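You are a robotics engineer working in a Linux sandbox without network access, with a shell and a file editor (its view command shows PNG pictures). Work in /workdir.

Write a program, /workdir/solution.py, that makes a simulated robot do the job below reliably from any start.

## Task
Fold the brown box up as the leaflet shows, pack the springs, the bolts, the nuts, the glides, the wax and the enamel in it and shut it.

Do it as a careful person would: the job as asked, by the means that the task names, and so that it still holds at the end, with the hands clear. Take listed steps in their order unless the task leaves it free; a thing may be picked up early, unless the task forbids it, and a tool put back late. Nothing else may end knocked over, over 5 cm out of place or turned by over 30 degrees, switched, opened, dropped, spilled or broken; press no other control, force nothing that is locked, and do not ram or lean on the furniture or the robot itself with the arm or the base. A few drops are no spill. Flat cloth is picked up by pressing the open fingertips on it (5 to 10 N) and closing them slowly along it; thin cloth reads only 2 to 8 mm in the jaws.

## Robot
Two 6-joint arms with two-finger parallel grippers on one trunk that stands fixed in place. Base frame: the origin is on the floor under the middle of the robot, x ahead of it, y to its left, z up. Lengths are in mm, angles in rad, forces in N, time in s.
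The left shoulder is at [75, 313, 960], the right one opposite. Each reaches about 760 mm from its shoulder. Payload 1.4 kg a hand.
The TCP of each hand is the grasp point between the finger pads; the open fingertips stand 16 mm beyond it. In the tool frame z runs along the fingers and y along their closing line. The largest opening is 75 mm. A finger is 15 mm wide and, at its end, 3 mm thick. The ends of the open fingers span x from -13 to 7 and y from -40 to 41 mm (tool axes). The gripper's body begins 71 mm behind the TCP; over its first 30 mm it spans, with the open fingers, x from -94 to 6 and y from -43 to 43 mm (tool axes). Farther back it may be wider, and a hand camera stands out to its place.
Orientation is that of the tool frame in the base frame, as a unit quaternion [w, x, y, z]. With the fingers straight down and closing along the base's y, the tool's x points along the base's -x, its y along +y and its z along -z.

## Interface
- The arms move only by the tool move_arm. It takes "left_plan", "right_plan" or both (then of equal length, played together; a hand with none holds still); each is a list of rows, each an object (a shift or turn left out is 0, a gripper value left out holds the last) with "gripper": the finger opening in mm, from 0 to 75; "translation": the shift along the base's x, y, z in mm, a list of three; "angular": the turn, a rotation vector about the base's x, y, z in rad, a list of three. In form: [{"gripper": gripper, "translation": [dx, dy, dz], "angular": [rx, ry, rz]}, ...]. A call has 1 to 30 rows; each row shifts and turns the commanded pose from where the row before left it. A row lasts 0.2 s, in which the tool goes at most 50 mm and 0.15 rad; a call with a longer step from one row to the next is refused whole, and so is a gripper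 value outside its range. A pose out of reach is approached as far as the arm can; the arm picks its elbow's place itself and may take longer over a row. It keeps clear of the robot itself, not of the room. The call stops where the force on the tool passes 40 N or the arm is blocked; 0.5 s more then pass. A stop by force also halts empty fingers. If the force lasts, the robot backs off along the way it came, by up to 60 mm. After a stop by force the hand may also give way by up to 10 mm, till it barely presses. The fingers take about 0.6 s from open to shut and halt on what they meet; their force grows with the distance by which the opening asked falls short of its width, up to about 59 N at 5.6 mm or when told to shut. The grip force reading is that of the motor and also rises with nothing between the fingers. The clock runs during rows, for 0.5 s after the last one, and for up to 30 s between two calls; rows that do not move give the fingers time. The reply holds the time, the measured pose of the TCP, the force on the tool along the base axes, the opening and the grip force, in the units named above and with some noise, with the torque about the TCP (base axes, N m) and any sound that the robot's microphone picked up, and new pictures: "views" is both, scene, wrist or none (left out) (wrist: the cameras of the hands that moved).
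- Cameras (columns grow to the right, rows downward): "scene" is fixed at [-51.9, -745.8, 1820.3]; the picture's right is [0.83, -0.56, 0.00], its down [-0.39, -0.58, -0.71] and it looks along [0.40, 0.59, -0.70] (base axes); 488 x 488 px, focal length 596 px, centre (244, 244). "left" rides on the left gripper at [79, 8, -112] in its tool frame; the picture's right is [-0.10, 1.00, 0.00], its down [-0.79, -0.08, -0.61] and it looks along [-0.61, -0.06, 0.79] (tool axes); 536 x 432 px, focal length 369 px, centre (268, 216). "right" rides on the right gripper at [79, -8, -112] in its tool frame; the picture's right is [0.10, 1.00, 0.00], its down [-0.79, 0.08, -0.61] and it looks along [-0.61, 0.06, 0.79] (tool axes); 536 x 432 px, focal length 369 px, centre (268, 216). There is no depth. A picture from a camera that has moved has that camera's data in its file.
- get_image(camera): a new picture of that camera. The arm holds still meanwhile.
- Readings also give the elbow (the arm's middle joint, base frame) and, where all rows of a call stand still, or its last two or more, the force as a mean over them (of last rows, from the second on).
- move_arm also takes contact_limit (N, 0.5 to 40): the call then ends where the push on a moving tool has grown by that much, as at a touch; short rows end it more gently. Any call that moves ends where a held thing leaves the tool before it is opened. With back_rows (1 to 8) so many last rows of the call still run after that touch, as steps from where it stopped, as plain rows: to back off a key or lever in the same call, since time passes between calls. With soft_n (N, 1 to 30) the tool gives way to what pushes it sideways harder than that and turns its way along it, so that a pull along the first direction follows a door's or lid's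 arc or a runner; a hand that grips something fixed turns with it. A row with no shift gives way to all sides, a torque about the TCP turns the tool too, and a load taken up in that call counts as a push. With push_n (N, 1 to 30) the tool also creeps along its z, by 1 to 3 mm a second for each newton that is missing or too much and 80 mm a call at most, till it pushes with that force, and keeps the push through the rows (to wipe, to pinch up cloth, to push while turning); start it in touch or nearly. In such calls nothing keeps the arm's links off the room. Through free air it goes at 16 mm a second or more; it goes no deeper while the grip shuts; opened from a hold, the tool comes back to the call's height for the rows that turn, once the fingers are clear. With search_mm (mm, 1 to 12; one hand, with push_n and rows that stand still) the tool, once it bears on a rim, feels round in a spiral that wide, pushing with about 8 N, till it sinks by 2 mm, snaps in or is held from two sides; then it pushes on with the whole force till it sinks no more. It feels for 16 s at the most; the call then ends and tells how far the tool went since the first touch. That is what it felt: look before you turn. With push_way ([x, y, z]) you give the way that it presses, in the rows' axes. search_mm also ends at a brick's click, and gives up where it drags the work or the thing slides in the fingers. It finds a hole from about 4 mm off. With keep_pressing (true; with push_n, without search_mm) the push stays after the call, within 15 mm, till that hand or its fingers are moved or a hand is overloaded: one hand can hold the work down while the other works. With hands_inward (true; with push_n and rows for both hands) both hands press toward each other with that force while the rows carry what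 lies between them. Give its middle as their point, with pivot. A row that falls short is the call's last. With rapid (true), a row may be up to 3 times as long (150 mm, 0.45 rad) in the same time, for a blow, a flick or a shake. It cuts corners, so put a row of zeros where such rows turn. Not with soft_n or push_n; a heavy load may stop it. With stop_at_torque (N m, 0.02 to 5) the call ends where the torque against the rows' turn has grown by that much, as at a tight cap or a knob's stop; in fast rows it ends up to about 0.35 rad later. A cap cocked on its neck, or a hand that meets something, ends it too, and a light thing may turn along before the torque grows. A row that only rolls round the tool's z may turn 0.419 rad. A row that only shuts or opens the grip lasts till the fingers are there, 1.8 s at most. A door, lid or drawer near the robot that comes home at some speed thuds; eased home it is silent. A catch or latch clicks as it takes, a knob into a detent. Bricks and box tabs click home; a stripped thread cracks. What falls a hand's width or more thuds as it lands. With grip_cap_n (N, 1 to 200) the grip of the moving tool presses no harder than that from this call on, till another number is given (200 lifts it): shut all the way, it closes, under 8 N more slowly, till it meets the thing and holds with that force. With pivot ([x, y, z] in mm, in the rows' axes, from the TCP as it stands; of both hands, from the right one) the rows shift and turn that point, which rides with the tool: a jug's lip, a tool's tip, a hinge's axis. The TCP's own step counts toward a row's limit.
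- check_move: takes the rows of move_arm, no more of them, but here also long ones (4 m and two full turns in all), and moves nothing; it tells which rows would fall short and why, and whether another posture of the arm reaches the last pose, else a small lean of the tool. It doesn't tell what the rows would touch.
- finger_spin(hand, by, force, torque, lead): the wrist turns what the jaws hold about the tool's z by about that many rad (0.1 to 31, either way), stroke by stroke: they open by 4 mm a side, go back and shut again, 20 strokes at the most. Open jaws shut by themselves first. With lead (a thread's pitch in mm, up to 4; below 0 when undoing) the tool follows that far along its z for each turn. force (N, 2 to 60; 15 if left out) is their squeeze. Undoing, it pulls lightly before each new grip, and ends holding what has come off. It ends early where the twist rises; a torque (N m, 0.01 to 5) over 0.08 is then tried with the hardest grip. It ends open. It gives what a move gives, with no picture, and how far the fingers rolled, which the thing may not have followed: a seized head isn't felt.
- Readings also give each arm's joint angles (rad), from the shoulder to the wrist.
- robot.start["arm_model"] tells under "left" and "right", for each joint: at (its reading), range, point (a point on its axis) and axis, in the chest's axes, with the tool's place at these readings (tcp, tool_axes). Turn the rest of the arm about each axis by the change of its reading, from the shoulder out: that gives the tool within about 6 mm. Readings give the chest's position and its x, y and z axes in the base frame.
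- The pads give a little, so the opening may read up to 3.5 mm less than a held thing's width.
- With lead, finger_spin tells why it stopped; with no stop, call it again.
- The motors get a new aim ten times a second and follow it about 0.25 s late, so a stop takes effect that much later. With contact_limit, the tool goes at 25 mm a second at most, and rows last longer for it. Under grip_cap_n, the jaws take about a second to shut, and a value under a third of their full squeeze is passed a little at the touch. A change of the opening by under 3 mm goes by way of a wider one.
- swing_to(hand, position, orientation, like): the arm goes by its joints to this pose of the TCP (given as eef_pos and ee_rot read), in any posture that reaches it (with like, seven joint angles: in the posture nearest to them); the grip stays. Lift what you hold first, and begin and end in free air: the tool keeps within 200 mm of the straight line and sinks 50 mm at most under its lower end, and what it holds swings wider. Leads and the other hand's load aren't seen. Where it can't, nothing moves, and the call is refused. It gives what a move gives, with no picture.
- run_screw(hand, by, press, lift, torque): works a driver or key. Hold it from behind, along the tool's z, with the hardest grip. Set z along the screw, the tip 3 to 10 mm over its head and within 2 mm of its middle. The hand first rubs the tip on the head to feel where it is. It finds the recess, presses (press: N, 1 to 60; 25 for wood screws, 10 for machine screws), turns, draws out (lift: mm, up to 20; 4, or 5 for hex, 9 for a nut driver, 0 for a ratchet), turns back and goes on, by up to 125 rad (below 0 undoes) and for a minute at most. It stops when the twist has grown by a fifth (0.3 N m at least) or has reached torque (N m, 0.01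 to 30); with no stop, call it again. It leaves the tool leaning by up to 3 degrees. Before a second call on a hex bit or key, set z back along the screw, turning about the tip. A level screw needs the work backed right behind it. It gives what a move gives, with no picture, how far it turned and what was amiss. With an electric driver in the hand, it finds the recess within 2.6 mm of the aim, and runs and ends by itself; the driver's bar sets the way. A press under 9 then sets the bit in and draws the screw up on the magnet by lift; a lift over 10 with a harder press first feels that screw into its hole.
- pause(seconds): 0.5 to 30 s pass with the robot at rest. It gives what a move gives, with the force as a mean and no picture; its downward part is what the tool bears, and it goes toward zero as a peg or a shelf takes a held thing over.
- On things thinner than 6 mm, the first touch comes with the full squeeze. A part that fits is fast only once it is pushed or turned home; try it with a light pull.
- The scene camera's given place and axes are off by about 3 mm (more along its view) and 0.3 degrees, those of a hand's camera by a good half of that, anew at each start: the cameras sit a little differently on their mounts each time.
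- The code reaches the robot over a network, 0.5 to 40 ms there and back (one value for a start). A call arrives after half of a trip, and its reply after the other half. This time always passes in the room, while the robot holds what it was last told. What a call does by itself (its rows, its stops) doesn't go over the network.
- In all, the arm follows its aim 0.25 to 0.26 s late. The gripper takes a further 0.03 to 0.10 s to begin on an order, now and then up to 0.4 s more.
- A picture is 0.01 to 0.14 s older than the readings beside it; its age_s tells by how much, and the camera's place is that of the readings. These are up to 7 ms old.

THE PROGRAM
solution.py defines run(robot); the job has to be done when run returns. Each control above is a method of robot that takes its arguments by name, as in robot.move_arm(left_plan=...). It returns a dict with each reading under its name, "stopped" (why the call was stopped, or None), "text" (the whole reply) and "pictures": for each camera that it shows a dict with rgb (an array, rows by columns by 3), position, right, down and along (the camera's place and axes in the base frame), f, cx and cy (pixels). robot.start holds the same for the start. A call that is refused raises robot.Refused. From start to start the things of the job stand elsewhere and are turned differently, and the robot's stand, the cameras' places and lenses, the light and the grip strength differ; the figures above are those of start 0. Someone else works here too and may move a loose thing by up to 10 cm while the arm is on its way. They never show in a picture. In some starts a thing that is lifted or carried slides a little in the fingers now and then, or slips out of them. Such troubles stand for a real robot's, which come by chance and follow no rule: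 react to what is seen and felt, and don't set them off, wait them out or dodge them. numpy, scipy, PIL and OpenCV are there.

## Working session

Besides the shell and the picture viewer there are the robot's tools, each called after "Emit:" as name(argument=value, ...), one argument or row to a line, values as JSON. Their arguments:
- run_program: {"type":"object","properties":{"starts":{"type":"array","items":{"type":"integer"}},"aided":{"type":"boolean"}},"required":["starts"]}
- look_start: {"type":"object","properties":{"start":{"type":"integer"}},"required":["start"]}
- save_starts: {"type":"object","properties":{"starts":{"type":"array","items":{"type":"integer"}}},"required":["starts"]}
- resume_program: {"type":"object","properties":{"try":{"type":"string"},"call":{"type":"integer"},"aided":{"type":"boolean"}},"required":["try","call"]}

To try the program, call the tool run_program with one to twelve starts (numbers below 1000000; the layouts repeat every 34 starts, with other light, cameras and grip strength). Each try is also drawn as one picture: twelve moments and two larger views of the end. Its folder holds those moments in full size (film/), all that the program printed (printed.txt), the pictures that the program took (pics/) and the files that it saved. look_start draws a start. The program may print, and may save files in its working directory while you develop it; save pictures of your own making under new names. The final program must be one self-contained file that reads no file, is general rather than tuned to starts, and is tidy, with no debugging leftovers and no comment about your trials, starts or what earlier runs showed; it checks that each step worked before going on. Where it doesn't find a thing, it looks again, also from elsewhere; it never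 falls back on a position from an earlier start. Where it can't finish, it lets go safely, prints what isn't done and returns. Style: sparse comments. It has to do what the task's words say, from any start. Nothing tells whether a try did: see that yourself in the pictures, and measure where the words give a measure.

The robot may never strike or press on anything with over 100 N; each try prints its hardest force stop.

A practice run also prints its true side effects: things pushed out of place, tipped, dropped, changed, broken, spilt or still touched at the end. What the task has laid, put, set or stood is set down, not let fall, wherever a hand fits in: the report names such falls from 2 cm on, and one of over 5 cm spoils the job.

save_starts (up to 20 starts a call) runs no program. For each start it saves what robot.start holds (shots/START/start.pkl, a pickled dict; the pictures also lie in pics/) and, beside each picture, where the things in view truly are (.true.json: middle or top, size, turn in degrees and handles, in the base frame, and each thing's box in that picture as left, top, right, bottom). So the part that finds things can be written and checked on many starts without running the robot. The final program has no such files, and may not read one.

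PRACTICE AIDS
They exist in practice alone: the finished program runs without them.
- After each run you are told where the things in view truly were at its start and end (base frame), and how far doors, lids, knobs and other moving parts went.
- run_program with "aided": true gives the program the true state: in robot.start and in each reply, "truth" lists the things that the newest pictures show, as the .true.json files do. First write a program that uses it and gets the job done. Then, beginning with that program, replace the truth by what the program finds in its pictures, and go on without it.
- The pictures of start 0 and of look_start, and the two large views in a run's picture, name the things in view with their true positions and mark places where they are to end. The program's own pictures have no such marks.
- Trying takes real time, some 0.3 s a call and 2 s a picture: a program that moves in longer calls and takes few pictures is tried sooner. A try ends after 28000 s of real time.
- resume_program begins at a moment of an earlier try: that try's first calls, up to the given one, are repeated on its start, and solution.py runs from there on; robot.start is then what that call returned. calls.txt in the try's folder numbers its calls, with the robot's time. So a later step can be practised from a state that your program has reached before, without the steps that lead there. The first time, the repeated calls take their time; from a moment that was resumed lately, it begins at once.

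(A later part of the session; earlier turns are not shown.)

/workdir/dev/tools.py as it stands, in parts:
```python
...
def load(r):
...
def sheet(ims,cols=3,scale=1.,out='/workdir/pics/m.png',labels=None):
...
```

```bash
cd /workdir/runs; awk '/^== /{on=($2=="wings")} on' 055_start14/out.txt | sed -n 1,32p | cut -c1-190 | sed -E 's/ +/ /g; s/OFF.*//'; echo; awk '/^== /{on=($2=="wings")} on' 055_start18/out.txt | sed -n 1,18p | cut -c1-190 | sed -E 's/ +/ /g; s/OFF.*//';  echo; awk '/^== /{on=($2=="wings")} on' 055_start17/out.txt | sed -n 1,20p | cut -c1-190 | sed -E 's/ +/ /g; s/OFF.*//'; echo; awk '/^== /{on=($2=="wings")} on' 055_start2/out.txt | sed -n 9,24p | cut -c1-190 | sed -E 's/ +/ /g; s/OFF.*//'
```

```text
== wings 483 1252
 plan far wing right room 12.2 place 0 z [ 23.2 0. -52.1] x [0. 1. 0.] hold [ -28. -255. 3.] [ 26.4 -4.3 -50.3] [ 0. 1. -0.1]
489 look 126 0.73 moved [33. 32.] err [-1.2 -1.1] 0.8 tilt 0 {} 
491 down r at [ 146.7 -256.2 -1.9] err [-1.7 -1.2 -4.9] [ 0.1 0.6 -0.2] push [-1.3 -0.9 0.3]
492 push r at [ 146.4 -252.6 2.3] err [ 4. 2.4 -0.7] [ 0.7 -1.1 0.2] push [-11.9 -1.8 0.7]
493 11 r at [ 143.4 -253.5 8.6] err [ 2.1 1.5 -2.8] [ 0.6 -0.8 0.2] push [-11.1 -2. 4.4]
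494 21 r at [ 109.6 -255.7 5.9] err [-29.2 -0.7 -13.5] [-0.6 6.5 1.5] push [-3.2 -0.2 0. ]
496 look 85 0.52 moved [33. 32.] err [2.1 0.3] 0.9 tilt 0 {'far wing': '2/0.1 s2'} 
499 down r at [ 145.2 -257.7 -2.7] err [-3.1 -2.7 -7.1] [-0.3 1.1 0.1] push [-0.9 -0.5 1.1]
500 push r at [ 144.7 -254.6 0.7] err [ 2.4 0.4 -3.8] [ 0.3 -0.6 0.2] push [-11.9 -1.8 2. ]
501 12 r at [ 140.9 -255.7 7.7] err [-0.2 -0.7 -4.6] [ 0.1 -0.1 0.2] push [-10.6 -1.5 4.4]
502 22 r at [ 136.3 -255.3 14.1] err [-2.2 -0.3 -5.8] [0.2 0.5 0.1] push [-10.1 -1.5 4.5]
503 32 r at [ 96.9 -257.7 7.3] err [-37.8 -2.7 -19.5] [-0.9 8.7 1.9] push [-1.5 0. 0.1]
505 look 132 0.86 moved [33. 32.] err [-1.1 -0.9] -0.0 tilt 0 {'far wing': '0/0.1 s3'} 
510 down r at [ 144.9 -256.9 -2.6] err [-3.5 -1.9 -5.6] [-0.3 0.7 0.4] push [-1.5 -0.8 0.4]
511 push r at [ 146.8 -252.3 3.7] err [4.5 2.7 0.7] [ 0.4 -1. 0.4] push [-10.9 -1.2 -0.5]
512 11 r at [ 144. -253. 11.5] err [2.7 2. 0.1] [ 0.3 -0.5 0.3] push [-9.2 -0.9 1.7]
513 21 r at [ 109.3 -254.7 7.9] err [-29.4 0.3 -11.5] [-0.4 6.9 1.6] push [-1.7 0.3 -2.2]
515 look 86 0.54 moved [33. 32.] err [-1.6 -2.1] 0.1 tilt 0 {'far wing': '3/0.1 s2'} 
 plan near wing right room 12.7 place -30 z [ -5.8 11.9 -55.4] x [0. 1. 0.2] hold [ 28. -255. 3.] [ 8.5 -34. -44.9] [-0.7 0.5 -0.5]
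525 look 135 0.92 moved [33. 32.] err [1.1 0.3] -0.3 tilt 0 {} 
528 down r at [-148. -286.6 3.9] err [ 0.4 -1.6 0.9] [ 0.4 0.6 -0.6] push [-0.2 2.3 -9.2]
529 push r at [-141.3 -289.7 3.3] err [ 1.1 -4.7 0.3] [-0.2 0.5 0.1] push [ 9. 3.5 -10.8]
530 11 r at [-140.3 -289.6 11.1] err [ 1.1 -4.6 -0.2] [-0.3 0.4 0.1] push [ 8. 2.9 -6.2]
531 21 r at [-137.1 -289.1 19.5] err [ 1.6 -4.1 0.1] [-0.4 0.4 -0.1] push [ 7.2 2.6 -5.1]
532 32 r at [-132.2 -289.9 27.9] err [ 2.5 -4.9 1.1] [-0.3 -0.2 0.1] push [ 5.6 3.2 -5.6]
535 look 84 0.59 moved [33. 32.] err [0.9 0.1] 0.2 tilt 0 {'near wing': '16/15.3 s5'} 
 plan flap right room 12.1 place 30 z [ 0. -6. -56.7] x [-1. 0. 0.] hold [ -30. -207.5 3. ] [ 26.5 -23. -44.9] [-0.9 -0.2 -0.4]
542 look 152 0.80 moved [34. 31.] err [-0.6 -0.2] -0.0 tilt 0 {} 
547 down r at [ -26.5 -384. 4.9] err [3.5 0. 1.9] [0. 0. 0.1] push [ 0.3 0. -4.5]
548 push r at [ -28.9 -374.8 4.3] err [1.1 3.2 1.3] [0.4 0.4 0.1] push [ 0.2 8.5 -5.2]
549 11 r at [ -28.1 -374.4 11.8] err [1.9 2.5 0.4] [0.4 0.2 0.2] push [ 0.3 7.6 -1.1]

== wings 528 1396
 plan far wing right room 13.9 place 30 z [ 22.7 11.9 -50.9] x [-0.1 1. 0.2] hold [ -28. -285. 3.] [ 17.9 -19.9 -50.3] [0.7 0.7 0. ]
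534 look 125 0.84 moved [-36. 34.] err [3.4 0.1] 0.5 tilt 0 {} 
539 down r at [ 149.8 -284.7 4.1] err [1.4 0.3 1.1] [ 0.1 -0. 0.1] push [ 0.5 0.3 -3.5]
540 push r at [ 146.6 -280.9 9. ] err [4.2 4.1 6. ] [ 0.2 -1. 0.4] push [-8.8 -0.2 -3.2]
541 11 r at [ 145.3 -281.5 14.4] err [4. 3.5 3. ] [ 0.2 -0.7 0.2] push [-8.5 -0.9 1.6]
542 21 r at [ 112.2 -279.6 11.9] err [-26.5 5.4 -7.5] [0.5 6.7 1.9] push [-1.2 0.7 -2.3]
544 look 118 0.85 moved [-36. 33.] err [4.5 0.5] 0.5 tilt 0 {'far wing': '-1/0.1 s-1'} 
547 down r at [ 155.1 -282.8 8.4] err [6.7 2.2 5.4] [ 0.3 -0.9 0.1] push [ 0.6 0.2 -3.5]
548 push r at [ 146.4 -281. 9. ] err [4. 4. 6.] [ 0.7 -0.8 0.5] push [-8.2 -0.1 -4.5]
549 11 r at [ 145.7 -281. 15.1] err [4.4 4. 3.7] [ 0.6 -0.5 0.2] push [-7.9 -0.7 0.7]
550 21 r at [ 112.1 -279.1 12.1] err [-26.6 5.9 -7.3] [0.7 7. 1.8] push [-1.1 0.6 -2.5]
552 look 116 0.84 moved [-35. 33.] err [3.9 0.3] -0.4 tilt 0 {'far wing': '1/0.1 s-1'} 
554 down r at [ 152.1 -283.8 8.2] err [3.8 1.2 4.7] [ 0.2 -0.4 0.4] push [ 1.4 0.7 -4.6]
555 push r at [ 146.9 -281.3 10.2] err [4.5 3.7 6.8] [ 0.4 -0.8 1.1] push [-7.7 0.4 -5. ]
556 11 r at [ 147.4 -281. 16.5] err [6.1 4. 4.8] [ 0.2 -0.6 0.8] push [-7.2 -0.3 0.2]
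557 22 r at [ 144.6 -281.7 23.6] err [5.9 3.3 4. ] [ 0.3 -0.8 0.7] push [-7.5 -0.4 0.4]
558 32 r at [ 96.2 -282.2 10. ] err [-38.5 2.8 -16.8] [-0.2 9.1 2.4] push [ 0.4 1.1 -1.8]

== wings 492 1318
 plan far wing right room 13.8 place 0 z [ 6. 0. -56.7] x [ 0. -1. 0.] hold [ -28. -255. 3.] [ 25.1 -9.4 -50.3] [ 0.2 1. -0.1]
500 look 168 0.85 moved [ 7. -7.] err [0.8 0.2] 0.4 tilt 0 {} 
505 down r at [ 146.3 -256. 2.6] err [-2.1 -1. -0.4] [-0.2 0.2 -0.1] push [-0. 0. -3.]
506 push r at [ 141.8 -252.5 4.2] err [-0.6 2.5 1.2] [ 0.4 -0.4 -0.4] push [-8.8 -0.7 -5.1]
507 11 r at [ 140.4 -252.6 9.4] err [-0.9 2.4 -1.9] [ 0.3 -0.2 -0.3] push [-8.4 -0.4 1. ]
508 21 r at [ 139.1 -252.2 16.6] err [ 0.4 2.8 -2.8] [ 0.4 -0.1 0.8] push [-9.1 -0.3 2.6]
509 32 r at [ 135.6 -251.8 26.8] err [ 0.9 3.2 -0.1] [ 0.3 -0. 0.5] push [-7.6 -0.4 -0.4]
512 look 104 0.69 moved [ 7. -7.] err [0.5 0.8] 0.4 tilt 0 {'far wing': '15/14.2 s3'} 
 plan near wing right room 11.0 place 30 z [-11.6 11.9 -54.5] x [-0. -1. -0.2] hold [ 28. -195. 3.] [-15.4 -31.6 -44.9] [-0.7 0.7 -0.2]
521 look 137 0.75 moved [ 7. -7.] err [-0.3 -0.8] 0.1 tilt 0 {} 
526 down r at [-148.6 -224.5 3.3] err [-0.2 0.5 0.3] [ 0.2 0.4 -0.1] push [ 0.1 0.1 -4.3]
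527 push r at [-138.4 -225.9 3.6] err [ 4. -0.9 0.6] [-1.1 -0.3 -0.3] push [ 8.4 1.2 -6. ]
528 11 r at [-138.4 -226.8 10.3] err [ 2.9 -1.8 -1.1] [-0.7 -0.3 -0.3] push [7.7 0.6 1.2]
529 21 r at [-137.1 -227.8 17.9] err [ 1.6 -2.8 -1.5] [-0.8 -0.2 0. ] push [7.9 0.5 2.3]
530 32 r at [-131.8 -226.5 27. ] err [ 2.9 -1.5 0.2] [-0.8 -0.4 0.1] push [ 6.9 1. -1.8]
533 look 95 0.57 moved [ 7. -8.] err [-0.2 1.2] 0.1 tilt 0 {'near wing': '20/13.4 s3'} 
 plan flap right room 14.9 place 0 z [-11.9 -5.8 -55.4] x [-1. 0. 0.2] hold [ 0. -207.5 3. ] [ 17.4 -20.3 -50.3] [-0.9 0. -0.3]
542 look 144 0.86 moved [ 6. -9.] err [0.5 0.2] 0.3 tilt 0 {} 
546 down r at [ 1.3 -382.8 3. ] err [1.3 1.2 0. ] [ 0.1 -0.2 0.5] push [-0.2 -0.1 -3.6]

543 look 120 0.83 moved [-3. 0.] err [ 2.1 -0.2] -0.1 tilt 0 {'far wing': '20/15.6 s4'} 
 plan near wing right room 7.6 place -60 z [ -5.8 11.9 -55.4] x [0. 1. 0.2] hold [ 3. -315. 3.] [ 4.8 -41.4 -38.9] [-1. 0. -0.1]
553 look 109 0.85 moved [-3. 0.] err [1.3 0.4] -0.3 tilt 0 {} 
556 down r at [-151.8 -319.6 3.1] err [-3.4 -4.6 0.1] [-1.2 0.7 -0.3] push [ 0.1 3.2 -8.2]
557 push r at [ -80.7 -314. 12.8] err [61.7 1. 9.8] [ -0.6 -12.2 -2.1] push [ 3. 5.5 -11.7]
558 11 r at [ -88.7 -312.4 19.7] err [52.7 2.6 8.3] [ -0.1 -11.1 -1.9] push [ 1.3 3.7 -6.2]
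560 look 83 0.71 moved [-3. 1.] err [1.6 1.2] -0.3 tilt 0 {'near wing': '-0/0.1 s3'} 
563 down r at [-150.8 -316.4 3.4] err [-2.4 -1.4 0.4] [-0.6 0.8 -0.2] push [ 0.5 1.2 -4.8]
564 push r at [-140.3 -319.8 2.8] err [ 2.1 -4.8 -0.2] [-1.5 -0. 0.1] push [ 9.1 3.5 -7.5]
565 11 r at [-139.8 -319.6 10.9] err [ 1.5 -4.6 -0.5] [-1.1 -0.2 0.2] push [ 8. 3.1 -4.3]
566 21 r at [ -90.2 -310.7 20. ] err [48.5 4.3 0.5] [ 0.1 -10.2 -2.1] push [ 0.2 2. -2.8]
568 look 78 0.69 moved [-3. 2.] err [2.6 0.2] -0.5 tilt 0 {'near wing': '-1/0.1 s2'} 
570 down r at [-150.1 -317.4 3.1] err [-1.7 -2.4 0.1] [-0.8 0.5 -0.4] push [ 0.2 1.6 -5.2]
571 push r at [-140.8 -320.6 2.9] err [ 1.6 -5.6 -0.1] [-1.5 -0.1 0. ] push [ 9.1 4.3 -9.4]
572 11 r at [-141.3 -320.4 9.9] err [ 0. -5.4 -1.4] [-1.4 -0.3 0.1] push [ 7.7 2.3 -2.2]
573 21 r at [ -89.4 -311.2 19.8] err [49.4 3.8 0.4] [ 0.3 -10.3 -2.2] push [ 0.2 2.5 -4.2]
```

```bash
cd /workdir/runs; for k in 1 8 17; do echo "#### $k"; awk '/^== /{on=($2=="lid")} on' 055_start$k/out.txt | sed -E "s/ +/ /g; s/OFF.*//; s/'//g; s/\[ /[/g; s/moved \[[^]]*\] //" | cut -c1-150 | head -32; done
```

```text
#### 1
== lid 681 1771
 plan beside 15.0
688 look 177 0.69 err [0. 1.8] 0.0 tilt 0 {} 
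691 grip 2.9 r at [-93.8 -259.9 33.5] err [0.7 2.1 1.1] [0.2 -0.4 -0. ] push [-0.2 -0.9 -3.1]
694 peek back {back: 0.0, lid: 4.1, near wing: 92.8}
698 look 201 0.59 err [0.2 0.4] -0.0 tilt 0 {back: 43/0.0 s2, lid: -24/-2.1 s-3} 
 plan beside 15.0
702 50 r at [34.8 -244.7 186.6] err [2.8 4.4 5.6] [0.3 -0.9 -0.1] push [-0.3 -0.6 1. ]
703 110 r at [6.6 -68.5 120.5] err [0.6 8.2 6.7] [0.9 -0.2 0.1] push [0.6 -1. 0.9]
704 140 r at [7.5 -42.4 102.5] err [1.5 6.9 6.2] [0.4 -0.7 0.1] push [0.4 -1.1 -0.3]
705 154 r at [8. -38.3 88.8] err [2. 5.1 6.5] [0. -0.5 -0.2] push [0.5 0. -1.7]
707 159 r at [7.3 -37.7 78.9] err [1.3 3.4 1.4] [-0.9 -0.7 -0.3] push [0.2 -1.6 0.3]
707 159 l at [-6.9 117.1 98. ] err [-6.9 -3.5 3.9] [-1. 0.1 -0.4] push [-0. 0.3 -2.5]
708 look 130 0.82 err [-2.3 2. ] 0.5 tilt 0 {lid: 70/69.9 s12, flap: 82/78.7 s6} 
709 160 r at [12. -37.5 79.5] err [6. 3.5 2.4] [-1.2 -1.3 -0.5] push [0.2 0.4 0.5]
709 160 l at [-3.2 88.7 93.7] err [-3.2 -6. 2.6] [-1.1 -0.3 -0.3] push [-0.1 0.3 -0. ]
710 160 r at [8. -37.7 77.7] err [2. 3.3 0.6] [-1.6 -1.2 0.3] push [0.5 5.2 1.7]
710 160 l at [-4.4 74.6 93.1] err [-4.4 -2.1 1.9] [-0.4 -0.5 -0.8] push [-0.4 -6.5 -0.2]
711 165 r at [7.3 -36.7 72.5] err [1.3 2.5 0.3] [-1.5 -1.3 0.3] push [0.3 5.5 1.1]
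711 165 l at [-4.9 77.5 78.7] err [-4.9 -4. 2.7] [-0.9 -0.6 -0.2] push [-0.4 -6.1 -0.5]
712 look 96 0.78 err [0.9 -0.5] 1.0 tilt 0 {lid: 77/80.7 s9, flap: 83/104.3 s4} 
713 168.5 r at [3.5 -35.1 69.6] err [-2.5 3.4 -0.1] [-1.5 -0.5 -0.1] push [0.6 4.2 2.1]
713 168.5 l at [-7.6 81.4 68. ] err [-7.6 -2.6 2.9] [-0.8 0.1 -0.4] push [-0.1 -6.4 -0.9]
714 169.5 r at [6.3 -35.4 68.4] err [0.3 2.9 -0.2] [-1.3 -0.6 0.2] push [0.7 -1.7 1. ]
714 169.5 l at [-2.4 106. 64.3] err [-2.4 -3.6 2.4] [-1.3 -0.6 -0.2] push [-0.5 0.6 -1.6]
715 peek lid {lid: 84.6, flap: 91.6, near wing: 93.2, near front ear: 90.1}
716 shut r at [9.8 -34.2 59.5] err [3.8 2.5 0.7] [-1.3 -1.3 0.3] push [0.5 -0.7 -2.6]
717 peek lid {lid: 94.3, flap: 85.5, near wing: 93.2, near front ear: 90.1}
718 press l at [-4.5 67. 55.2] err [-4.5 -3. -0.3] [-1. -0.2 -0.3] push [-0.1 1.1 -2.6]
725 look 188 0.86 err [-0.6 -0.7] 0.4 tilt 0 {lid: 91/94.3 s31} 
728 peek end {near: 89.6, far: 89.8, front: 89.5, top: 92.7, inner: 86.5, back: 87.8, lid: 94.3, flap: 85.5, near wing: 93.2, far wing: 100.9, near fr
#### 8
== lid 656 1741
 plan beside 15.0
662 look 176 0.71 err [-1.4 2.3] 0.4 tilt 0 {} 
666 grip 2.6 r at [-90.3 -261.3 34.1] err [4. 0.7 1.7] [0. -0.6 0. ] push [-0.2 -0.9 -3.8]
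669 peek back {back: 0.0, lid: 4.3, far front ear: 90.9}
673 look 251 0.78 err [-1.7 -0.2] -0.1 tilt 0 {back: 17/0.0 s2, lid: -9/-1.9 s16} 
 plan beside 15.0
681 look 170 0.70 err [0.7 2.4] -0.3 tilt 0 {} 
686 grip 2.3 r at [-91.5 -244.9 81.9] err [4.2 1.5 3.7] [0.1 -0.4 0.2] push [0.2 -1.8 -7.3]
689 peek back {back: 0.0, lid: 0.9}
693 look 247 0.76 err [-0.5 -3.3] -0.3 tilt 0 {back: 22/0.0 s2, lid: -9/-1.6 s18} 
 plan beside 15.0
697 50 r at [40.4 -247.5 191.5] err [8.4 1.6 10.5] [0.3 -0.7 0.4] push [1.1 3.1 -4.3]
698 110 r at [11.5 -70.6 126.2] err [5.5 6. 12.4] [1.2 -0.1 0.4] push [1.3 4.2 -3.4]
699 140 r at [12.5 -44.2 107.2] err [6.5 5.1 11. ] [1.6 -0.3 0.8] push [1.1 4.7 -5.9]
700 154 r at [12.9 -38.4 92. ] err [6.9 4.9 9.8] [1. -0.1 0.2] push [1. 3.6 -5.5]
702 159 r at [14.2 -36.7 87.5] err [8.2 4.4 10. ] [0.8 -0.4 0.5] push [1. 4.2 -6.1]
702 159 l at [3. 118.5 97. ] err [3. -2. 2.9] [0. -0.9 -0.1] push [-0.6 -0.5 -2.2]
703 look 107 0.66 err [1.7 -3.5] 0.3 tilt 0 {lid: 63/65.5 s12, flap: 79/78.2 s7} 
704 160 r at [12.7 -36.1 83.1] err [6.7 4. 8.4] [0.9 -0.2 0.6] push [1.1 4.7 -6.2]
704 160 l at [0.2 93.2 90.3] err [0.2 -1.5 -0.8] [-0. -0.3 0.1] push [0.1 -0.5 1.9]
705 160 r at [14.3 -32. 86.5] err [8.3 8. 11.8] [1.2 -0.7 1.2] push [1.8 9.2 -4.8]
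705 160 l at [0.8 72.8 92.9] err [0.8 -3.9 1.7] [-0.4 0. -0.2] push [0.4 -6.8 -0.4]
706 165 r at [15.1 -29.9 81.1] err [9.1 8.6 11.3] [1.1 -0.3 0.7] push [1.5 8.9 -5.2]
706 165 l at [-0.4 79. 75.4] err [-0.4 -2.5 -0.5] [-0.4 0. -0.2] push [0.3 -6.3 1.4]
707 look 79 0.75 err [-1.2 -6.3] 0.3 tilt 0 {lid: 73/77.8 s8, flap: 78/106.3 s4} 
708 168.5 r at [15.6 -29.7 77.9] err [9.6 8. 12.1] [1.4 -0.7 0.4] push [0.6 9.3 -6.6]
708 168.5 l at [3. 79.8 65.4] err [3. -4.2 0.4] [-0.3 -0.5 -0.2] push [0.1 -6.5 1. ]
709 169.5 r at [17.6 -31. 76.4] err [11.6 6.5 11.6] [1.2 -0.9 0.2] push [0.6 3.5 -8. ]
709 169.5 l at [7.8 107.4 60.6] err [7.8 -2.2 -1.3] [-0.1 -1.6 -0.1] push [-0.7 0.2 1.8]
710 peek lid {lid: 82.3, flap: 91.9, near back ear: 90.0}
711 shut r at [17.1 -34.3 61.7] err [11.1 2.2 6.8] [-0.1 -0.7 0.1] push [0.2 3.3 -11. ]
#### 17
== lid 647 1751
 plan beside 15.0
654 look 208 0.80 err [-1.5 0.3] 0.4 tilt 0 {} 
661 grip 3.1 r at [-96. -258.6 32.4] err [1.9 3.4 -0. ] [-0.1 -0.2 0.3] push [0.1 -0.1 -1.1]
664 peek back {back: 0.0, lid: 3.9, near wing: 87.4}
668 look 152 0.51 err [-0.4 -14.1] -0.1 tilt 0 {back: 2/0.0 s2, lid: -4/-0.1 s12} 
 plan beside 15.0
674 look 195 0.78 err [-0.6 -1.6] -0.0 tilt 0 {} 
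682 grip 2.4 r at [-95. -256.6 36.4] err [2. 4.3 -1.5] [0.5 -0.2 0.2] push [-0.3 -0.2 2.1]
685 peek back {back: 0.0, lid: 6.1, near wing: 87.7}
689 look 161 0.53 err [1.1 -14.8] -0.4 tilt 0 {back: 3/0.0 s2, lid: -8/-0.1 s12} 
 plan beside 15.0
695 look 122 0.51 err [-0.6 -16.7] -0.2 tilt 0 {} 
703 grip 2.5 r at [-96.5 -259.6 40. ] err [1.5 0.5 -0.9] [-0.1 -0.4 0.3] push [-0.4 0.3 1.6]
706 peek back {back: 0.0, lid: 6.4}
710 look 133 0.45 err [-0.9 -43. ] -0.6 tilt 0 {back: 29/0.0 s2, lid: -10/-0.0 s4} 
 plan beside 15.0
718 50 r at [32.8 -242.5 180.8] err [0.8 6.6 -0.2] [1. -0. -0.1] push [-0.8 -6.3 5.8]
719 110 r at [5.2 -68.4 110.9] err [-0.8 8.2 -3. ] [0.9 -0.2 -0.1] push [0.5 -6.8 4.2]
720 140 r at [6.1 -45.6 90.5] err [0.1 3.7 -5.8] [-0.7 -0.4 -0.5] push [0.3 -5.2 3.3]
721 154 r at [5.7 -43. 71.6] err [-0.3 0.4 -10.6] [-1.4 -0.3 -0.4] push [0.3 -5.5 3.6]
723 159 r at [5.6 -41.1 67.4] err [-0.4 0.1 -10.1] [-1.6 -0.1 -0.3] push [0.6 -4.6 3. ]
723 159 l at [2. 118.5 93.8] err [2. -2. -0.3] [0.4 -0.2 0.2] push [0.1 0.2 1.6]
724 look 55 0.42 err [-2. -44.9] -0.4 tilt 0 {lid: 79/-0.0 s8, flap: 82/72.7 s2} 
725 160 r at [7. -41.2 69. ] err [1. 0.7 -10.3] [-1.7 -0.5 -0.4] push [0.3 -4.3 3.8]
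725 160 l at [3.7 90.1 92.4] err [3.7 -4.5 1.3] [-0.5 -0.2 0.2] push [-0.1 -0.3 -0.4]
726 160 r at [13.6 -25.1 86.8] err [7.6 16.7 7.6] [2.9 -2.8 0.3] push [-0.3 -2.2 1.5]
726 160 l at [7.7 50.2 98.3] err [7.7 -26.5 7.2] [-6.3 -0.9 1.5] push [-0.6 -0.6 -1.3]
727 165 r at [7.5 -23.5 79.3] err [1.5 16.4 5. ] [3. -2.1 0.6] push [0.3 -4.3 2.9]
727 165 l at [1.8 55.2 80.6] err [1.8 -26.3 4.7] [-6.2 -0.2 1.3] push [0.1 0.8 2.9]
728 look 65 0.45 err [-1.5 -47.6] -0.0 tilt 0 {lid: 78/-0.0 s6, flap: 107/72.7 s2} 
729 168.5 r at [9.9 -22.2 78.6] err [3.9 17.5 5. ] [2.9 -1.7 -0. ] push [0. -4.5 3.1]
```

```bash
cd /workdir/dev; cat v.py mont.py; ls ../runs/055_start1/ ../runs/055_start1/pics | tail -32; grep -E "^ *(68[6-9]|69[0-9]|70[0-3])\b" ../runs/055_start1/calls.txt | cut -c1-200
```

```text
from tools import *
run,cam,cols,scale=sys.argv[1],sys.argv[2],int(sys.argv[3]),float(sys.argv[4])
L=load(run);want=[int(a) for a in sys.argv[5:]]
S=[(f'{n}{c[0]}',p['rgb']) for n,_,_,o in L[1:] for c,p in o.get('pictures',{}).items() if c[0] in cam and (not want or n in want)]
print([l for l,_ in S]);sheet([i for _,i in S],cols,scale,labels=[l for l,_ in S])
import sys
from PIL import Image, ImageDraw
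def mont(files,out,cols=3,scale=1.0):
    ims=[Image.open(f).convert('RGB') for f in files]
    w=int(max(i.width for i in ims)*scale);h=int(max(i.height for i in ims)*scale)
    rows=(len(ims)+cols-1)//cols
    W=Image.new('RGB',(w*cols,h*rows))
    for k,(f,i) in enumerate(zip(files,ims)):
        i=i.resize((int(i.width*scale),int(i.height*scale)),Image.LANCZOS)
        ImageDraw.Draw(i).text((3,3),'/'.join(f.split('/')[-1:]),fill=(255,255,0))
        W.paste(i,((k%cols)*w,(k//cols)*h))
    W.save(out)
if __name__=='__main__':
    mont(sys.argv[3:],'/workdir/pics/m.png',int(sys.argv[1]),float(sys.argv[2]))
728_scene.json
728_scene.png
732_left.json
732_left.png
732_right.json
732_right.png
732_scene.json
732_scene.png
742_left.json
742_left.png
742_right.json
742_right.png
742_scene.json
742_scene.png
746_left.json
746_left.png
746_right.json
746_right.png
746_scene.json
746_scene.png
749_scene.json
749_scene.png
751_scene.json
751_scene.png
757_left.json
757_left.png
759_left.json
759_left.png
759_scene.json
759_scene.png
762_scene.json
762_scene.png
686 1781.4 s move_arm
687 1786.5 s move_arm
688 1787.2 s move_arm
689 1789.5 s move_arm
690 1791.5 s move_arm
691 1795.2 s move_arm
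692 1801.1 s move_arm
693 1809.6 s pause
694 1810.4 s move_arm
695 1812.8 s move_arm
696 1814.4 s move_arm
697 1816.1 s move_arm
698 1816.9 s move_arm
699 1824.0 s move_arm
700 1827.2 s move_arm
701 1829.8 s move_arm
702 1834.4 s move_arm
703 1839.0 s move_arm
```

```bash
cd /workdir/dev; export OMP_NUM_THREADS=1 OPENBLAS_NUM_THREADS=1; python3 v.py 055_start1 sr 3 0.9 688 694 698; cat tools.py | head -30
```

```text
['688s', '688r', '694s', '698s', '698r']
import sys,pickle,glob,cv2,numpy as np
sys.path.insert(0,'/workdir/dev')
np.set_printoptions(precision=1,suppress=True,linewidth=200)
def rundir(r):
    r=str(r)
    return sorted(glob.glob(f'/workdir/runs/{r}*'))[-1] if not r.startswith('/') else r
def load(r):
    d=rundir(r) if not glob.glob(f'/workdir/runs/{r}') else f'/workdir/runs/{r}'
    f=open(d+'/log.pkl','rb');out=[]
    while True:
        try: n,name,kw,o=pickle.load(f)
        except EOFError: break
        for p in o.get('pictures',{}).values(): p['rgb']=cv2.imdecode(p.pop('png'),1)
        out.append((n,name,kw,o))
    return out
def sheet(ims,cols=3,scale=1.,out='/workdir/pics/m.png',labels=None):
    ims=[cv2.resize(i,None,fx=scale,fy=scale,interpolation=cv2.INTER_AREA if scale<1 else cv2.INTER_CUBIC) for i in ims]
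    h=max(i.shape[0] for i in ims);w=max(i.shape[1] for i in ims)
    W=np.zeros((h*((len(ims)+cols-1)//cols),w*cols,3),np.uint8)
    for k,i in enumerate(ims):
        if i.ndim==2: i=np.dstack([i]*3)
        i=np.ascontiguousarray(i)
        if labels: cv2.putText(i,str(labels[k]),(3,14),0,.5,(255,255,0),1,cv2.LINE_AA)
        W[(k//cols)*h:(k//cols)*h+i.shape[0],(k%cols)*w:(k%cols)*w+i.shape[1]]=i
    cv2.imwrite(out,W[...,::-1])
```

View /workdir/pics/m.png

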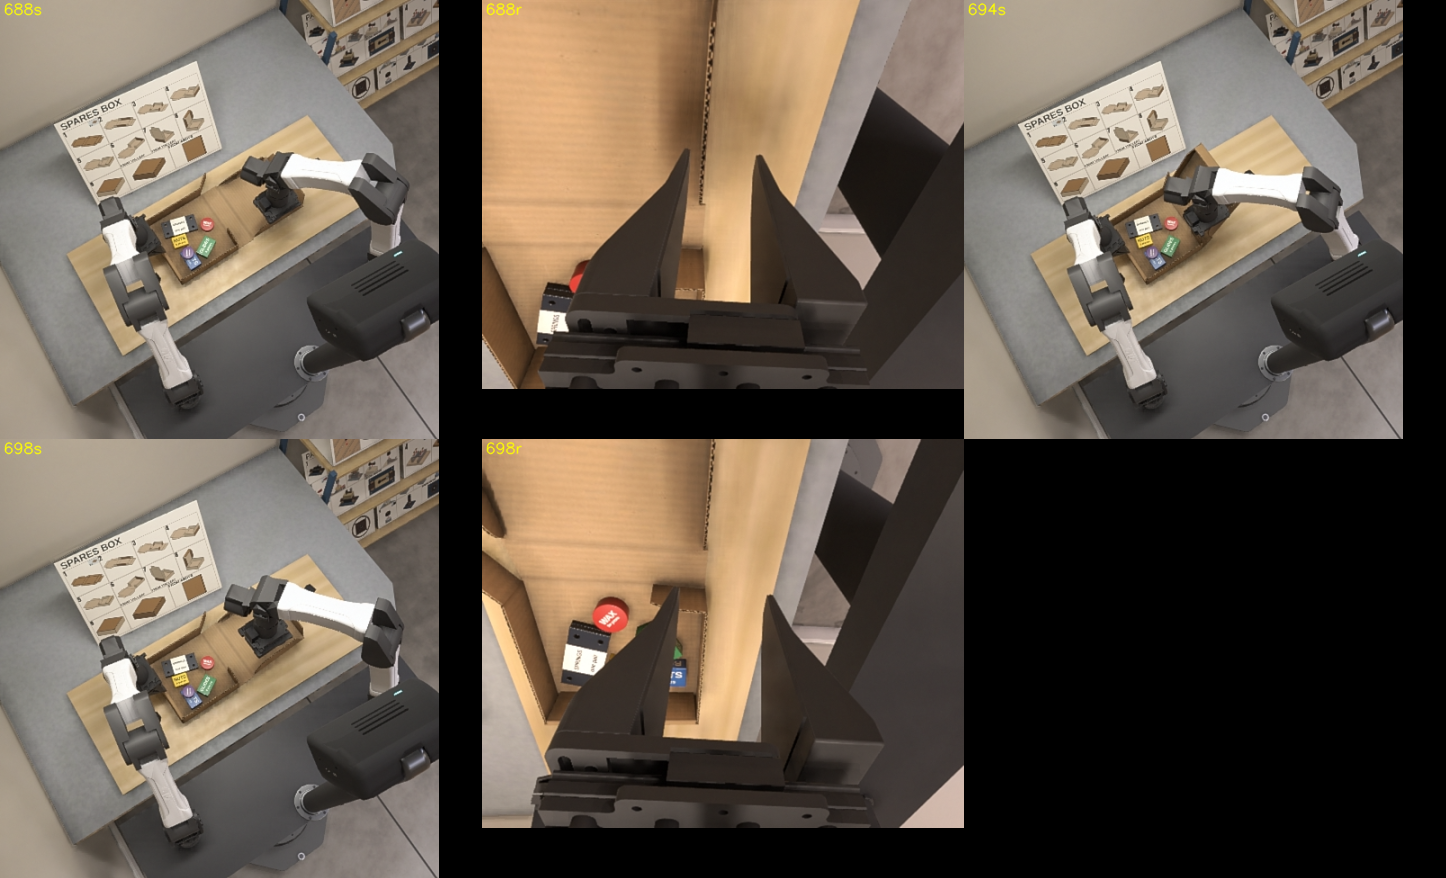

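```bash
cd /workdir/dev; export OMP_NUM_THREADS=1 OPENBLAS_NUM_THREADS=1; python3 - <<'E'
from tools import *
L=load('055_start17')
S=[(f'{n}{c[0]}',p['rgb'][90:400,40:400] if c=='scene' else cv2.resize(p['rgb'],(385,310))) for n,_,_,o in L[1:] for c,p in o.get('pictures',{}).items() if c[0] in 'sr' and n in (654,664,668,685,689,706,710)]
sheet([i for _,i in S],4,1,labels=[l for l,_ in S])
for n,name,kw,o in L[1:]:
    if 660<=n<=668: print(n,name,o.get('stopped'),o['right_grip_width'],o['right_finger_force'],o['right_contact_force'],o['left_contact_force'],o['left_eef_pos'])
E
cat harness.py | sed -n 1,57p
```

```text
660 move_arm None 30.2 0.1 [1.7, 1.1, -3.1] [-1.4, -1.2, 11.0] [367.6, 235.0, 811.8]
661 move_arm None 3.1 9.4 [0.3, -1.7, 0.1] [-1.1, -2.3, 11.0] [367.7, 234.9, 811.8]
662 move_arm None 3.1 8.8 [-2.2, -5.2, -2.2] [-1.1, -0.7, 1.7] [376.7, 249.1, 802.7]
663 pause None 3.1 9.6 [-1.7, -3.4, -2.0] [-0.4, 0.5, 2.8] [376.6, 249.2, 802.5]
664 move_arm None 3.1 9.6 [-1.3, -3.7, -1.3] [-0.4, 1.6, 2.1] [376.6, 249.2, 802.5]
665 move_arm None 3.1 9.1 [1.4, 3.4, -1.5] [-0.8, -1.0, 1.5] [376.5, 249.2, 802.4]
666 move_arm None 39.8 0.1 [1.2, 1.8, -0.4] [-0.2, 0.2, 0.2] [376.5, 248.8, 802.5]
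667 move_arm None 39.8 0.1 [-0.2, -1.1, -2.0] [-0.9, -0.4, 2.0] [376.4, 248.8, 802.4]
668 move_arm None 39.8 0.1 [0.3, 1.2, -0.1] [-0.7, -0.1, 1.7] [376.4, 248.8, 802.4]


import pickle as _pk


class _Logged:
    def __init__(self, robot):
        self._r = robot
        self.start = robot.start
        self.Refused = robot.Refused
        self._f = open('log.pkl', 'wb')
        self.n = 0
        self.truth = {}
        if STATE: self.n, self.truth = STATE['n'], STATE['truth']
        self._note('start', {}, robot.start)

    def _note(self, name, kw, out):
        o = dict(out)
        o['pictures'] = {c: {**{k: v for k, v in p.items() if k != 'rgb'}, 'png': cv2.imencode('.png', p['rgb'])[1]}
                         for c, p in out.get('pictures', {}).items()}
        self.last_truth = out.get('truth', []) or []
        for t in self.last_truth:
            self.truth[t['name'].replace('brown box ', '')] = t
        _pk.dump((self.n, name, kw, o), self._f)
        self._f.flush()
        for k in out:
            if 'sound' in k or 'heard' in k: print('   HEARD', self.n, k, out[k])

    def mark(self, label, **data):
        _pk.dump((self.n, 'mark', dict(label=label, **data), {}), self._f)
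        self._f.flush()

    def __getattr__(self, name):
        fn = getattr(self._r, name)

        def call(**kw):
            out = fn(**kw)
            self.n += 1
            self._note(name, kw, out)
            return out
        return call


_run = run


def run(robot):
    import sys, traceback
    np.set_printoptions(precision=1, suppress=True, linewidth=200)
    out, sys.stdout = sys.stdout, open('out.txt', 'w', buffering=1)
    try:
        _run(_Logged(robot))
    except Exception:
        traceback.print_exc(file=sys.stdout)
        print(traceback.format_exc()[-300:], file=out)
    sys.stdout = out
    print(' '.join(l.strip()[:70] for l in open('out.txt') if l.startswith('!!') or l.startswith('Not done'))[-300:])
```

View /workdir/pics/m.png

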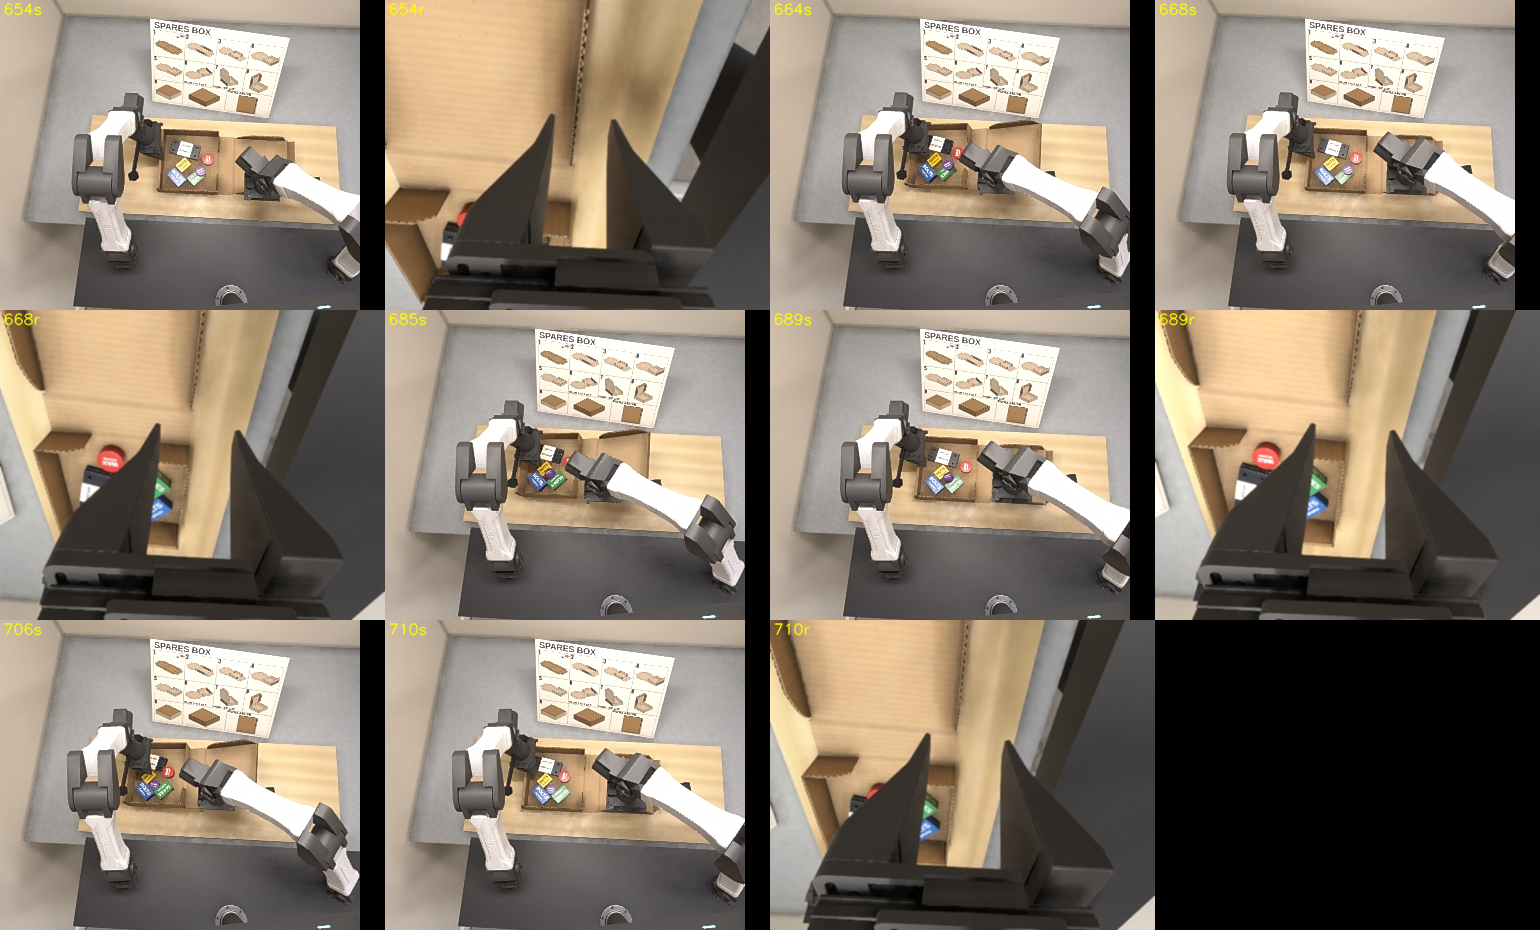

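```bash
cd /workdir/dev; export OMP_NUM_THREADS=1 OPENBLAS_NUM_THREADS=1; cat t35.py; python3 t35.py 055 near,far | cut -c1-210
```

```text
import re,glob,sys,numpy as np
names=sys.argv[2].split(',')
for f in sorted(glob.glob(f'/workdir/runs/{sys.argv[1]}_start*/out.txt')):
    seq=[]
    for l in open(f):
        m=re.match(r'\d+ (\d+) now (\d+) extra \[.*?\] (\w) at \[(.*?)\] err \[(.*?)\] .* push \[(.*?)\]',l)
        if m: seq.append((int(m[1]),int(m[2]),m[3],*[np.array(m[k].split(),float) for k in (4,5,6)]))
        m=re.match(r"\d+ peek ([a-z ]+) \{",l)
        if m:
            n=m[1]
            if n in names and seq:
                d=eval(l[l.index('{'):]);H={'near':(-101.6,0),'far':(101.6,0),'near wing':(-97,0),'far wing':(97,0),'flap':(-332.5,1)}[n];sg=np.sign(H[0]);i=H[1]
                out=[]
                for deg,now,s,p,e,F in seq:
                    r=(p[i]-H[0])*-sg,p[2]-1.5;M=-r[0]*F[2]+r[1]*F[i]*-sg
                    if now>112: out.append(f'{now}:{M/10:.0f}')
                print(f.split('start')[1][:-8],n,s,len(seq),'true',d.get(n),' '.join(out[:7]+['..']*(len(out)>10)+out[7:][-3:]))
            seq=[]
1 near l 28 true 146.2 114:21 125:20 137:19 138:23 140:34 142:40 144:46 .. 150:44 150:45 150:43
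1 far l 25 true 158.9 117:17 120:16 131:31 137:47 155:53 152:45 152:48 155:50
11 near l 16 true 153.5 128:15 137:21 143:35 149:52 160:37 156:23 155:14 152:15
11 far l 17 true 159.4 115:14 132:14 135:32 142:49 157:46 151:40 154:36 153:34
14 far l 16 true 157.7 119:17 129:11 132:16 140:31 149:37 142:32 145:43 .. 154:28 154:27 156:26
14 near l 16 true 152.6 114:12 126:7 137:8 143:28 147:38 150:46 151:44 153:40 154:43 155:39
17 near l 23 true 157.6 123:33 137:32 140:38 145:57 146:55 146:54 147:56 .. 158:53 157:43 157:42
17 far l 22 true 146.8 123:15 135:19 138:24 139:28 148:32 148:31 151:26 .. 153:30 148:34 154:31
18 far l 15 true 155.3 115:14 120:8 134:9 136:8 139:19 139:28 144:39 .. 153:19 152:19 152:20
18 near l 15 true 153.6 115:9 130:5 138:19 147:37 159:19 158:2 155:2 155:3
19 far l 21 true 157.5 138:24 139:15 151:31 147:32 148:35 159:22 158:23 158:20
19 near l 25 true 145.3 121:20 136:15 140:20 143:28 145:34 146:36 148:42 .. 150:38 151:37 151:39
2 far l 17 true 158.6 115:14 119:11 124:11 138:7 132:12 138:29 147:35 .. 155:23 156:25 158:22
2 near l 15 true 151.8 123:10 136:9 144:34 150:55 159:25 157:8 155:5 153:9
6 far l 18 true 159.3 115:13 124:15 130:18 129:27 138:42 141:51 144:52 .. 154:39 152:42 154:42
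6 near l 15 true 153.1 116:24 127:24 138:25 143:41 147:63 151:59 152:57 153:49 154:46
8 near l 17 true 153.1 120:22 130:19 136:30 143:45 147:49 150:55 154:52 155:43 154:36 153:32
8 far l 28 true 148.6 115:11 118:14 128:26 138:33 147:43 144:42 143:42 .. 149:48 145:46 150:46
9 far l 39 true 157.1 114:2 126:-1 127:-1 166:6 117:2 149:0 132:-3 .. 158:22 158:21 158:18
9 near l 15 true 153.9 117:14 131:5 140:12 146:32 152:48 157:50 158:50 157:47 157:49
```

```bash
cd /workdir/runs; for k in 9 18 19; do echo "#### $k"; awk '/^== /{on=($2=="springs"||$2=="bolts"||$2=="nuts"||$2=="glides"||$2=="wax"||$2=="enamel")} on' 055_start$k/out.txt | grep -vE " lower | drag " | sed -E "s/ +/ /g; s/OFF.*//; s/'//g; s/\[ /[/g; s/ z \[.*//; s/ \]/]/g" | cut -c1-110 | head -${N:-44}; done
```

```text
#### 9
== springs 424 1326
 fit springs 2 1 [645.6 330.1 758.] tilt 2 misfit 0.17
426 spot springs true [139. 288. 8.] err [0.2 -1.5 -1.] yaw 1 tilt 2/0
 choose springs left cost 6.8+5.5 room 15
 fit springs 3 1 [647.3 331.3 756.6] tilt 2 misfit 0.20
429 spot springs true [139. 288. 8.] err [1.9 -0.2 -2.4] yaw -1 tilt 2/0
 choose springs left cost 8.5+5.5 room 15
 fit springs 3 1 [646.2 331.5 757.6] tilt 1 misfit 0.20
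431 spot springs true [139. 288. 8.] err [0.8 -0.1 -1.4] yaw -2 tilt 1/0
 choose springs left cost 7.4+5.5 room 15
 grip springs 48.4 49.0
443 look 156 0.83 moved [-31. 5.] err [0.4 -0.9] -0.5 tilt 0 {} 
451 put springs true [20. 16. 14.] err [1.3 -0.2 -5.8] yaw -1 tilt 0/4
 fit springs 0 1 [534.9 64. 767.9] tilt 10 misfit 0.44
455 spot springs true [24. 11. 11.] err [2.4 10.3 5.9] yaw 2 tilt 10/0
 nudge springs (np.float64(-7.040900599566621), np.float64(9.105718099569069), np.float64(16.14661869913569)) 
 fit springs 0 1 [559.2 41. 759.3] tilt 10 misfit 0.44
466 spot springs true [53. -1. 11.] err [-2.4 -0.9 -2.7] yaw -5 tilt 10/0
 nudge springs (np.float64(-33.810648495007875), np.float64(5.51037508011211), np.float64(39.32102357511999)) 
 fit springs 0 1 [565.5 100.4 764.3] tilt 5 misfit 0.14
481 spot springs true [62. 55. 11.] err [-4.7 2.5 2.3] yaw 1 tilt 5/0
 nudge springs (np.float64(-28.861608823200722), np.float64(3.484481477466223), np.float64(32.346090300666944)
 fit springs 0 1 [542. 105.2 765.4] tilt 8 misfit 0.21
494 spot springs true [40. 59. 11.] err [-6.1 3.4 3.4] yaw 1 tilt 8/0
 nudge springs (np.float64(-28.994133804653856), np.float64(0.9939074861824562), np.float64(29.988041290836314
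 fit springs 0 1 [527.5 107.9 759.5] tilt 13 misfit 0.66
507 spot springs true [19. 64. 11.] err [0.4 1.3 -2.5] yaw -3 tilt 13/0
 nudge springs (np.float64(-28.113095410170295), np.float64(12.809339471001918), np.float64(40.922434881172215
 HEARD 511 heard thud, thud
516 spot springs None [481.0, 133.0, 766.0]
 fit springs 0 1 [483.6 122.5 765.8] tilt 2 misfit 1.13
517 spot springs None [481.0, 133.0, 766.0]
 fit springs 0 1 [806.1 -241.7 748.1] tilt 1 misfit 1.71
519 spot springs None [481.0, 133.0, 766.0]
 fit springs 0 1 [478.1 131. 771.1] tilt 6 misfit 0.88
520 spot springs None [481.0, 133.0, 766.0]
521 spot springs None [481.0, 133.0, 766.0]
523 spot springs None [481.0, 133.0, 766.0]
525 spot springs None [481.0, 133.0, 766.0]
 fit springs 0 1 [732.6 -5. 754.1] tilt 5 misfit 0.88
527 spot springs None [481.0, 133.0, 766.0]
529 spot springs None [481.0, 133.0, 766.0]
530 spot springs None [481.0, 133.0, 766.0]
532 spot springs None [481.0, 133.0, 766.0]
#### 18
== springs 319 933
 fit springs 0 1 [651.4 474.9 757.6] tilt 1 misfit 0.51
321 spot springs true [155.2 317.8 8.] err [-4.8 2.4 -1.4] yaw -0 tilt 1/0
 nudge springs (np.float64(-13.759872199441595), np.float64(12.276448128238144), np.float64(26.03632032767974)
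 fit springs 0 1 [665.9 397.8 758.3] tilt 3 misfit 0.11
337 spot springs true [163.5 241.4 8.] err [-0.4 1.3 -0.7] yaw 0 tilt 3/0
 nudge springs (np.float64(-11.741160927264133), 15, np.float64(26.741160927264133)) [227.6 294. -2.5] [187.6 
 fit springs 0 1 [642.5 318.5 758.1] tilt 1 misfit 0.28
352 spot springs true [139.8 163.2 8.] err [-1.8 0.8 -0.9] yaw -1 tilt 1/0
 choose springs left cost 11.0+4.4 room 3
 fit springs 1 1 [646.1 322.3 760.7] tilt 2 misfit 0.76
 fit springs 0 1 [646. 322.5 761.1] tilt 3 misfit 1.28
355 spot springs None [631.0, 318.0, 759.0]
 fit springs 1 1 [641.8 318.1 757.4] tilt 1 misfit 0.32
356 spot springs true [139.8 163.2 8.] err [-2.5 0.4 -1.6] yaw -0 tilt 1/0
 choose springs left cost 10.2+4.3 room 5
 fit springs 2 1 [639.7 319.5 759.8] tilt 1 misfit 0.85
 fit springs 0 1 [638. 321.9 761.5] tilt 2 misfit 1.65
359 spot springs None [631.0, 318.0, 759.0]
 choose springs left cost 10.1+4.3 room 5
 grip springs 48.6 49.0
370 look 113 0.52 moved [-36. 34.] err [4.2 -21.1] 0.7 tilt 0 {} 
378 put springs true [3.2 34.9 18.] err [0.8 -1.3 -4.1] yaw 1 tilt 0/8
382 spot springs None [498.0, 185.0, 762.0]
 fit springs 0 1 [511. 188.2 759.1] tilt 3 misfit 0.14
384 spot springs true [2.2 34.9 11.] err [1.4 1.7 -2.9] yaw 1 tilt 3/0
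== bolts 384 1089
 fit bolts 2 1 [449.6 534. 748.9] tilt 1 misfit 0.18
385 spot bolts true [-46.6 383.9 -1.] err [-3.5 -0.1 -1.1] yaw 0 tilt 1/0
 choose bolts left cost 0.4+0.3 room 15
 fit bolts 3 1 [451.7 534.5 748.1] tilt 1 misfit 0.17
388 spot bolts true [-46.6 383.9 -1.] err [-1.4 0.3 -1.9] yaw -0 tilt 1/0
 choose bolts left cost 0.2+0.3 room 15
 fit bolts 3 1 [451.8 534.3 748.7] tilt 1 misfit 0.11
390 spot bolts true [-46.6 383.9 -1.] err [-1.3 0.1 -1.3] yaw 0 tilt 1/0
 choose bolts left cost 0.2+0.3 room 15
 grip bolts 35.6 36.0
399 look 115 0.47 moved [-36. 34.] err [3.7 -20.7] 0.6 tilt 0 {} 
406 put bolts true [-91.1 57.2 16.] err [2.9 0.5 -4.4] yaw 1 tilt 0/0
 fit bolts 0 1 [417.6 206.9 761.6] tilt 2 misfit 0.05
410 spot bolts true [-91. 58.2 13.] err [1.7 -0.8 -2.4] yaw 1 tilt 2/0
== nuts 410 1139
 fit nuts 1 1 [350.5 479.6 759.8] tilt 1 misfit 0.20
411 spot nuts true [-147.5 332.3 9.] err [-2.9 -0.9 -0.2] yaw 0 tilt 1/0
#### 19
== springs 598 1497
 fit springs 0 1 [595.8 426.7 758.8] tilt 4 misfit 0.36
599 spot springs true [142. 330. 8.] err [-8.1 -0.1 -0.2] yaw -3 tilt 4/0
 choose springs left cost 4.7+3.6 room 9
 fit springs 0 1 [595.2 436.6 758.3] tilt 1 misfit 1.49
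602 spot springs None [603.0, 426.0, 759.0]
 fit springs 1 1 [597. 426.9 758.2] tilt 3 misfit 0.32
603 spot springs true [142. 330. 8.] err [-6.9 0.1 -0.8] yaw -2 tilt 3/0
 choose springs left cost 6.6+3.6 room 7
 fit springs 0 1 [601.3 427.8 758.8] tilt 2 misfit 1.96
606 spot springs None [603.0, 426.0, 759.0]
 choose springs left cost 6.5+3.6 room 7
 grip springs 48.3 49.0
617 look 144 0.75 moved [10. 1.] err [1.1 0.2] 0.4 tilt 0 {} 
625 put springs true [42. 19. 14.] err [1.8 -0.6 -2.6] yaw -1 tilt 0/0
629 spot springs None [506.0, 116.0, 762.0]
 fit springs 0 1 [504.8 119.4 761.5] tilt 6 misfit 0.33
631 spot springs true [45. 20. 11.] err [0.2 1.9 -0.5] yaw 1 tilt 6/0
== bolts 631 1578
 fit bolts 2 1 [627.9 306.8 759.8] tilt 3 misfit 0.28
632 spot bolts true [168. 210. 10.] err [-1.1 0.3 -1.2] yaw -1 tilt 3/0
 choose bolts left cost 11.9+4.4 room 2
 fit bolts 3 1 [627. 308.8 760.1] tilt 3 misfit 0.24
635 spot bolts true [168. 210. 10.] err [-2. 2.2 -0.9] yaw -1 tilt 3/0
 choose bolts left cost 10.9+4.4 room 3
 fit bolts 3 1 [628.8 309.1 759.4] tilt 3 misfit 0.12
637 spot bolts true [168. 210. 10.] err [-0.2 2.5 -1.6] yaw 0 tilt 3/0
 choose bolts left cost 12.2+4.4 room 2
 grip bolts 35.8 36.0
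647 look 156 0.77 moved [10. 1.] err [1.2 1.] 0.6 tilt 0 {} 
654 put bolts true [-46. 44. 20.] err [1.1 0.6 -7.6] yaw -0 tilt 0/6
 fit bolts 0 1 [422.1 144.1 757.3] tilt 12 misfit 0.26
658 spot bolts true [-49. 47. 13.] err [11.3 -1. -6.7] yaw -1 tilt 12/0
== nuts 658 1624
 fit nuts 1 1 [292.3 365.3 759.8] tilt 2 misfit 0.39
659 spot nuts true [-166. 269. 9.] err [-3.2 -2.8 -0.2] yaw 1 tilt 2/0
 choose nuts left cost 0.4+7.3 room 15
 fit nuts 2 1 [293.4 366.4 759.1] tilt 4 misfit 0.36
662 spot nuts true [-166. 269. 9.] err [-2. -1.7 -0.9] yaw 1 tilt 4/0
 choose nuts left cost 0.9+7.9 room 15
 fit nuts 3 1 [293.3 366.4 759.1] tilt 5 misfit 0.28
664 spot nuts true [-166. 269. 9.] err [-2.1 -1.7 -0.9] yaw -0 tilt 5/0
 choose nuts left cost 1.1+7.9 room 15
 grip nuts 41.4 42.0
```

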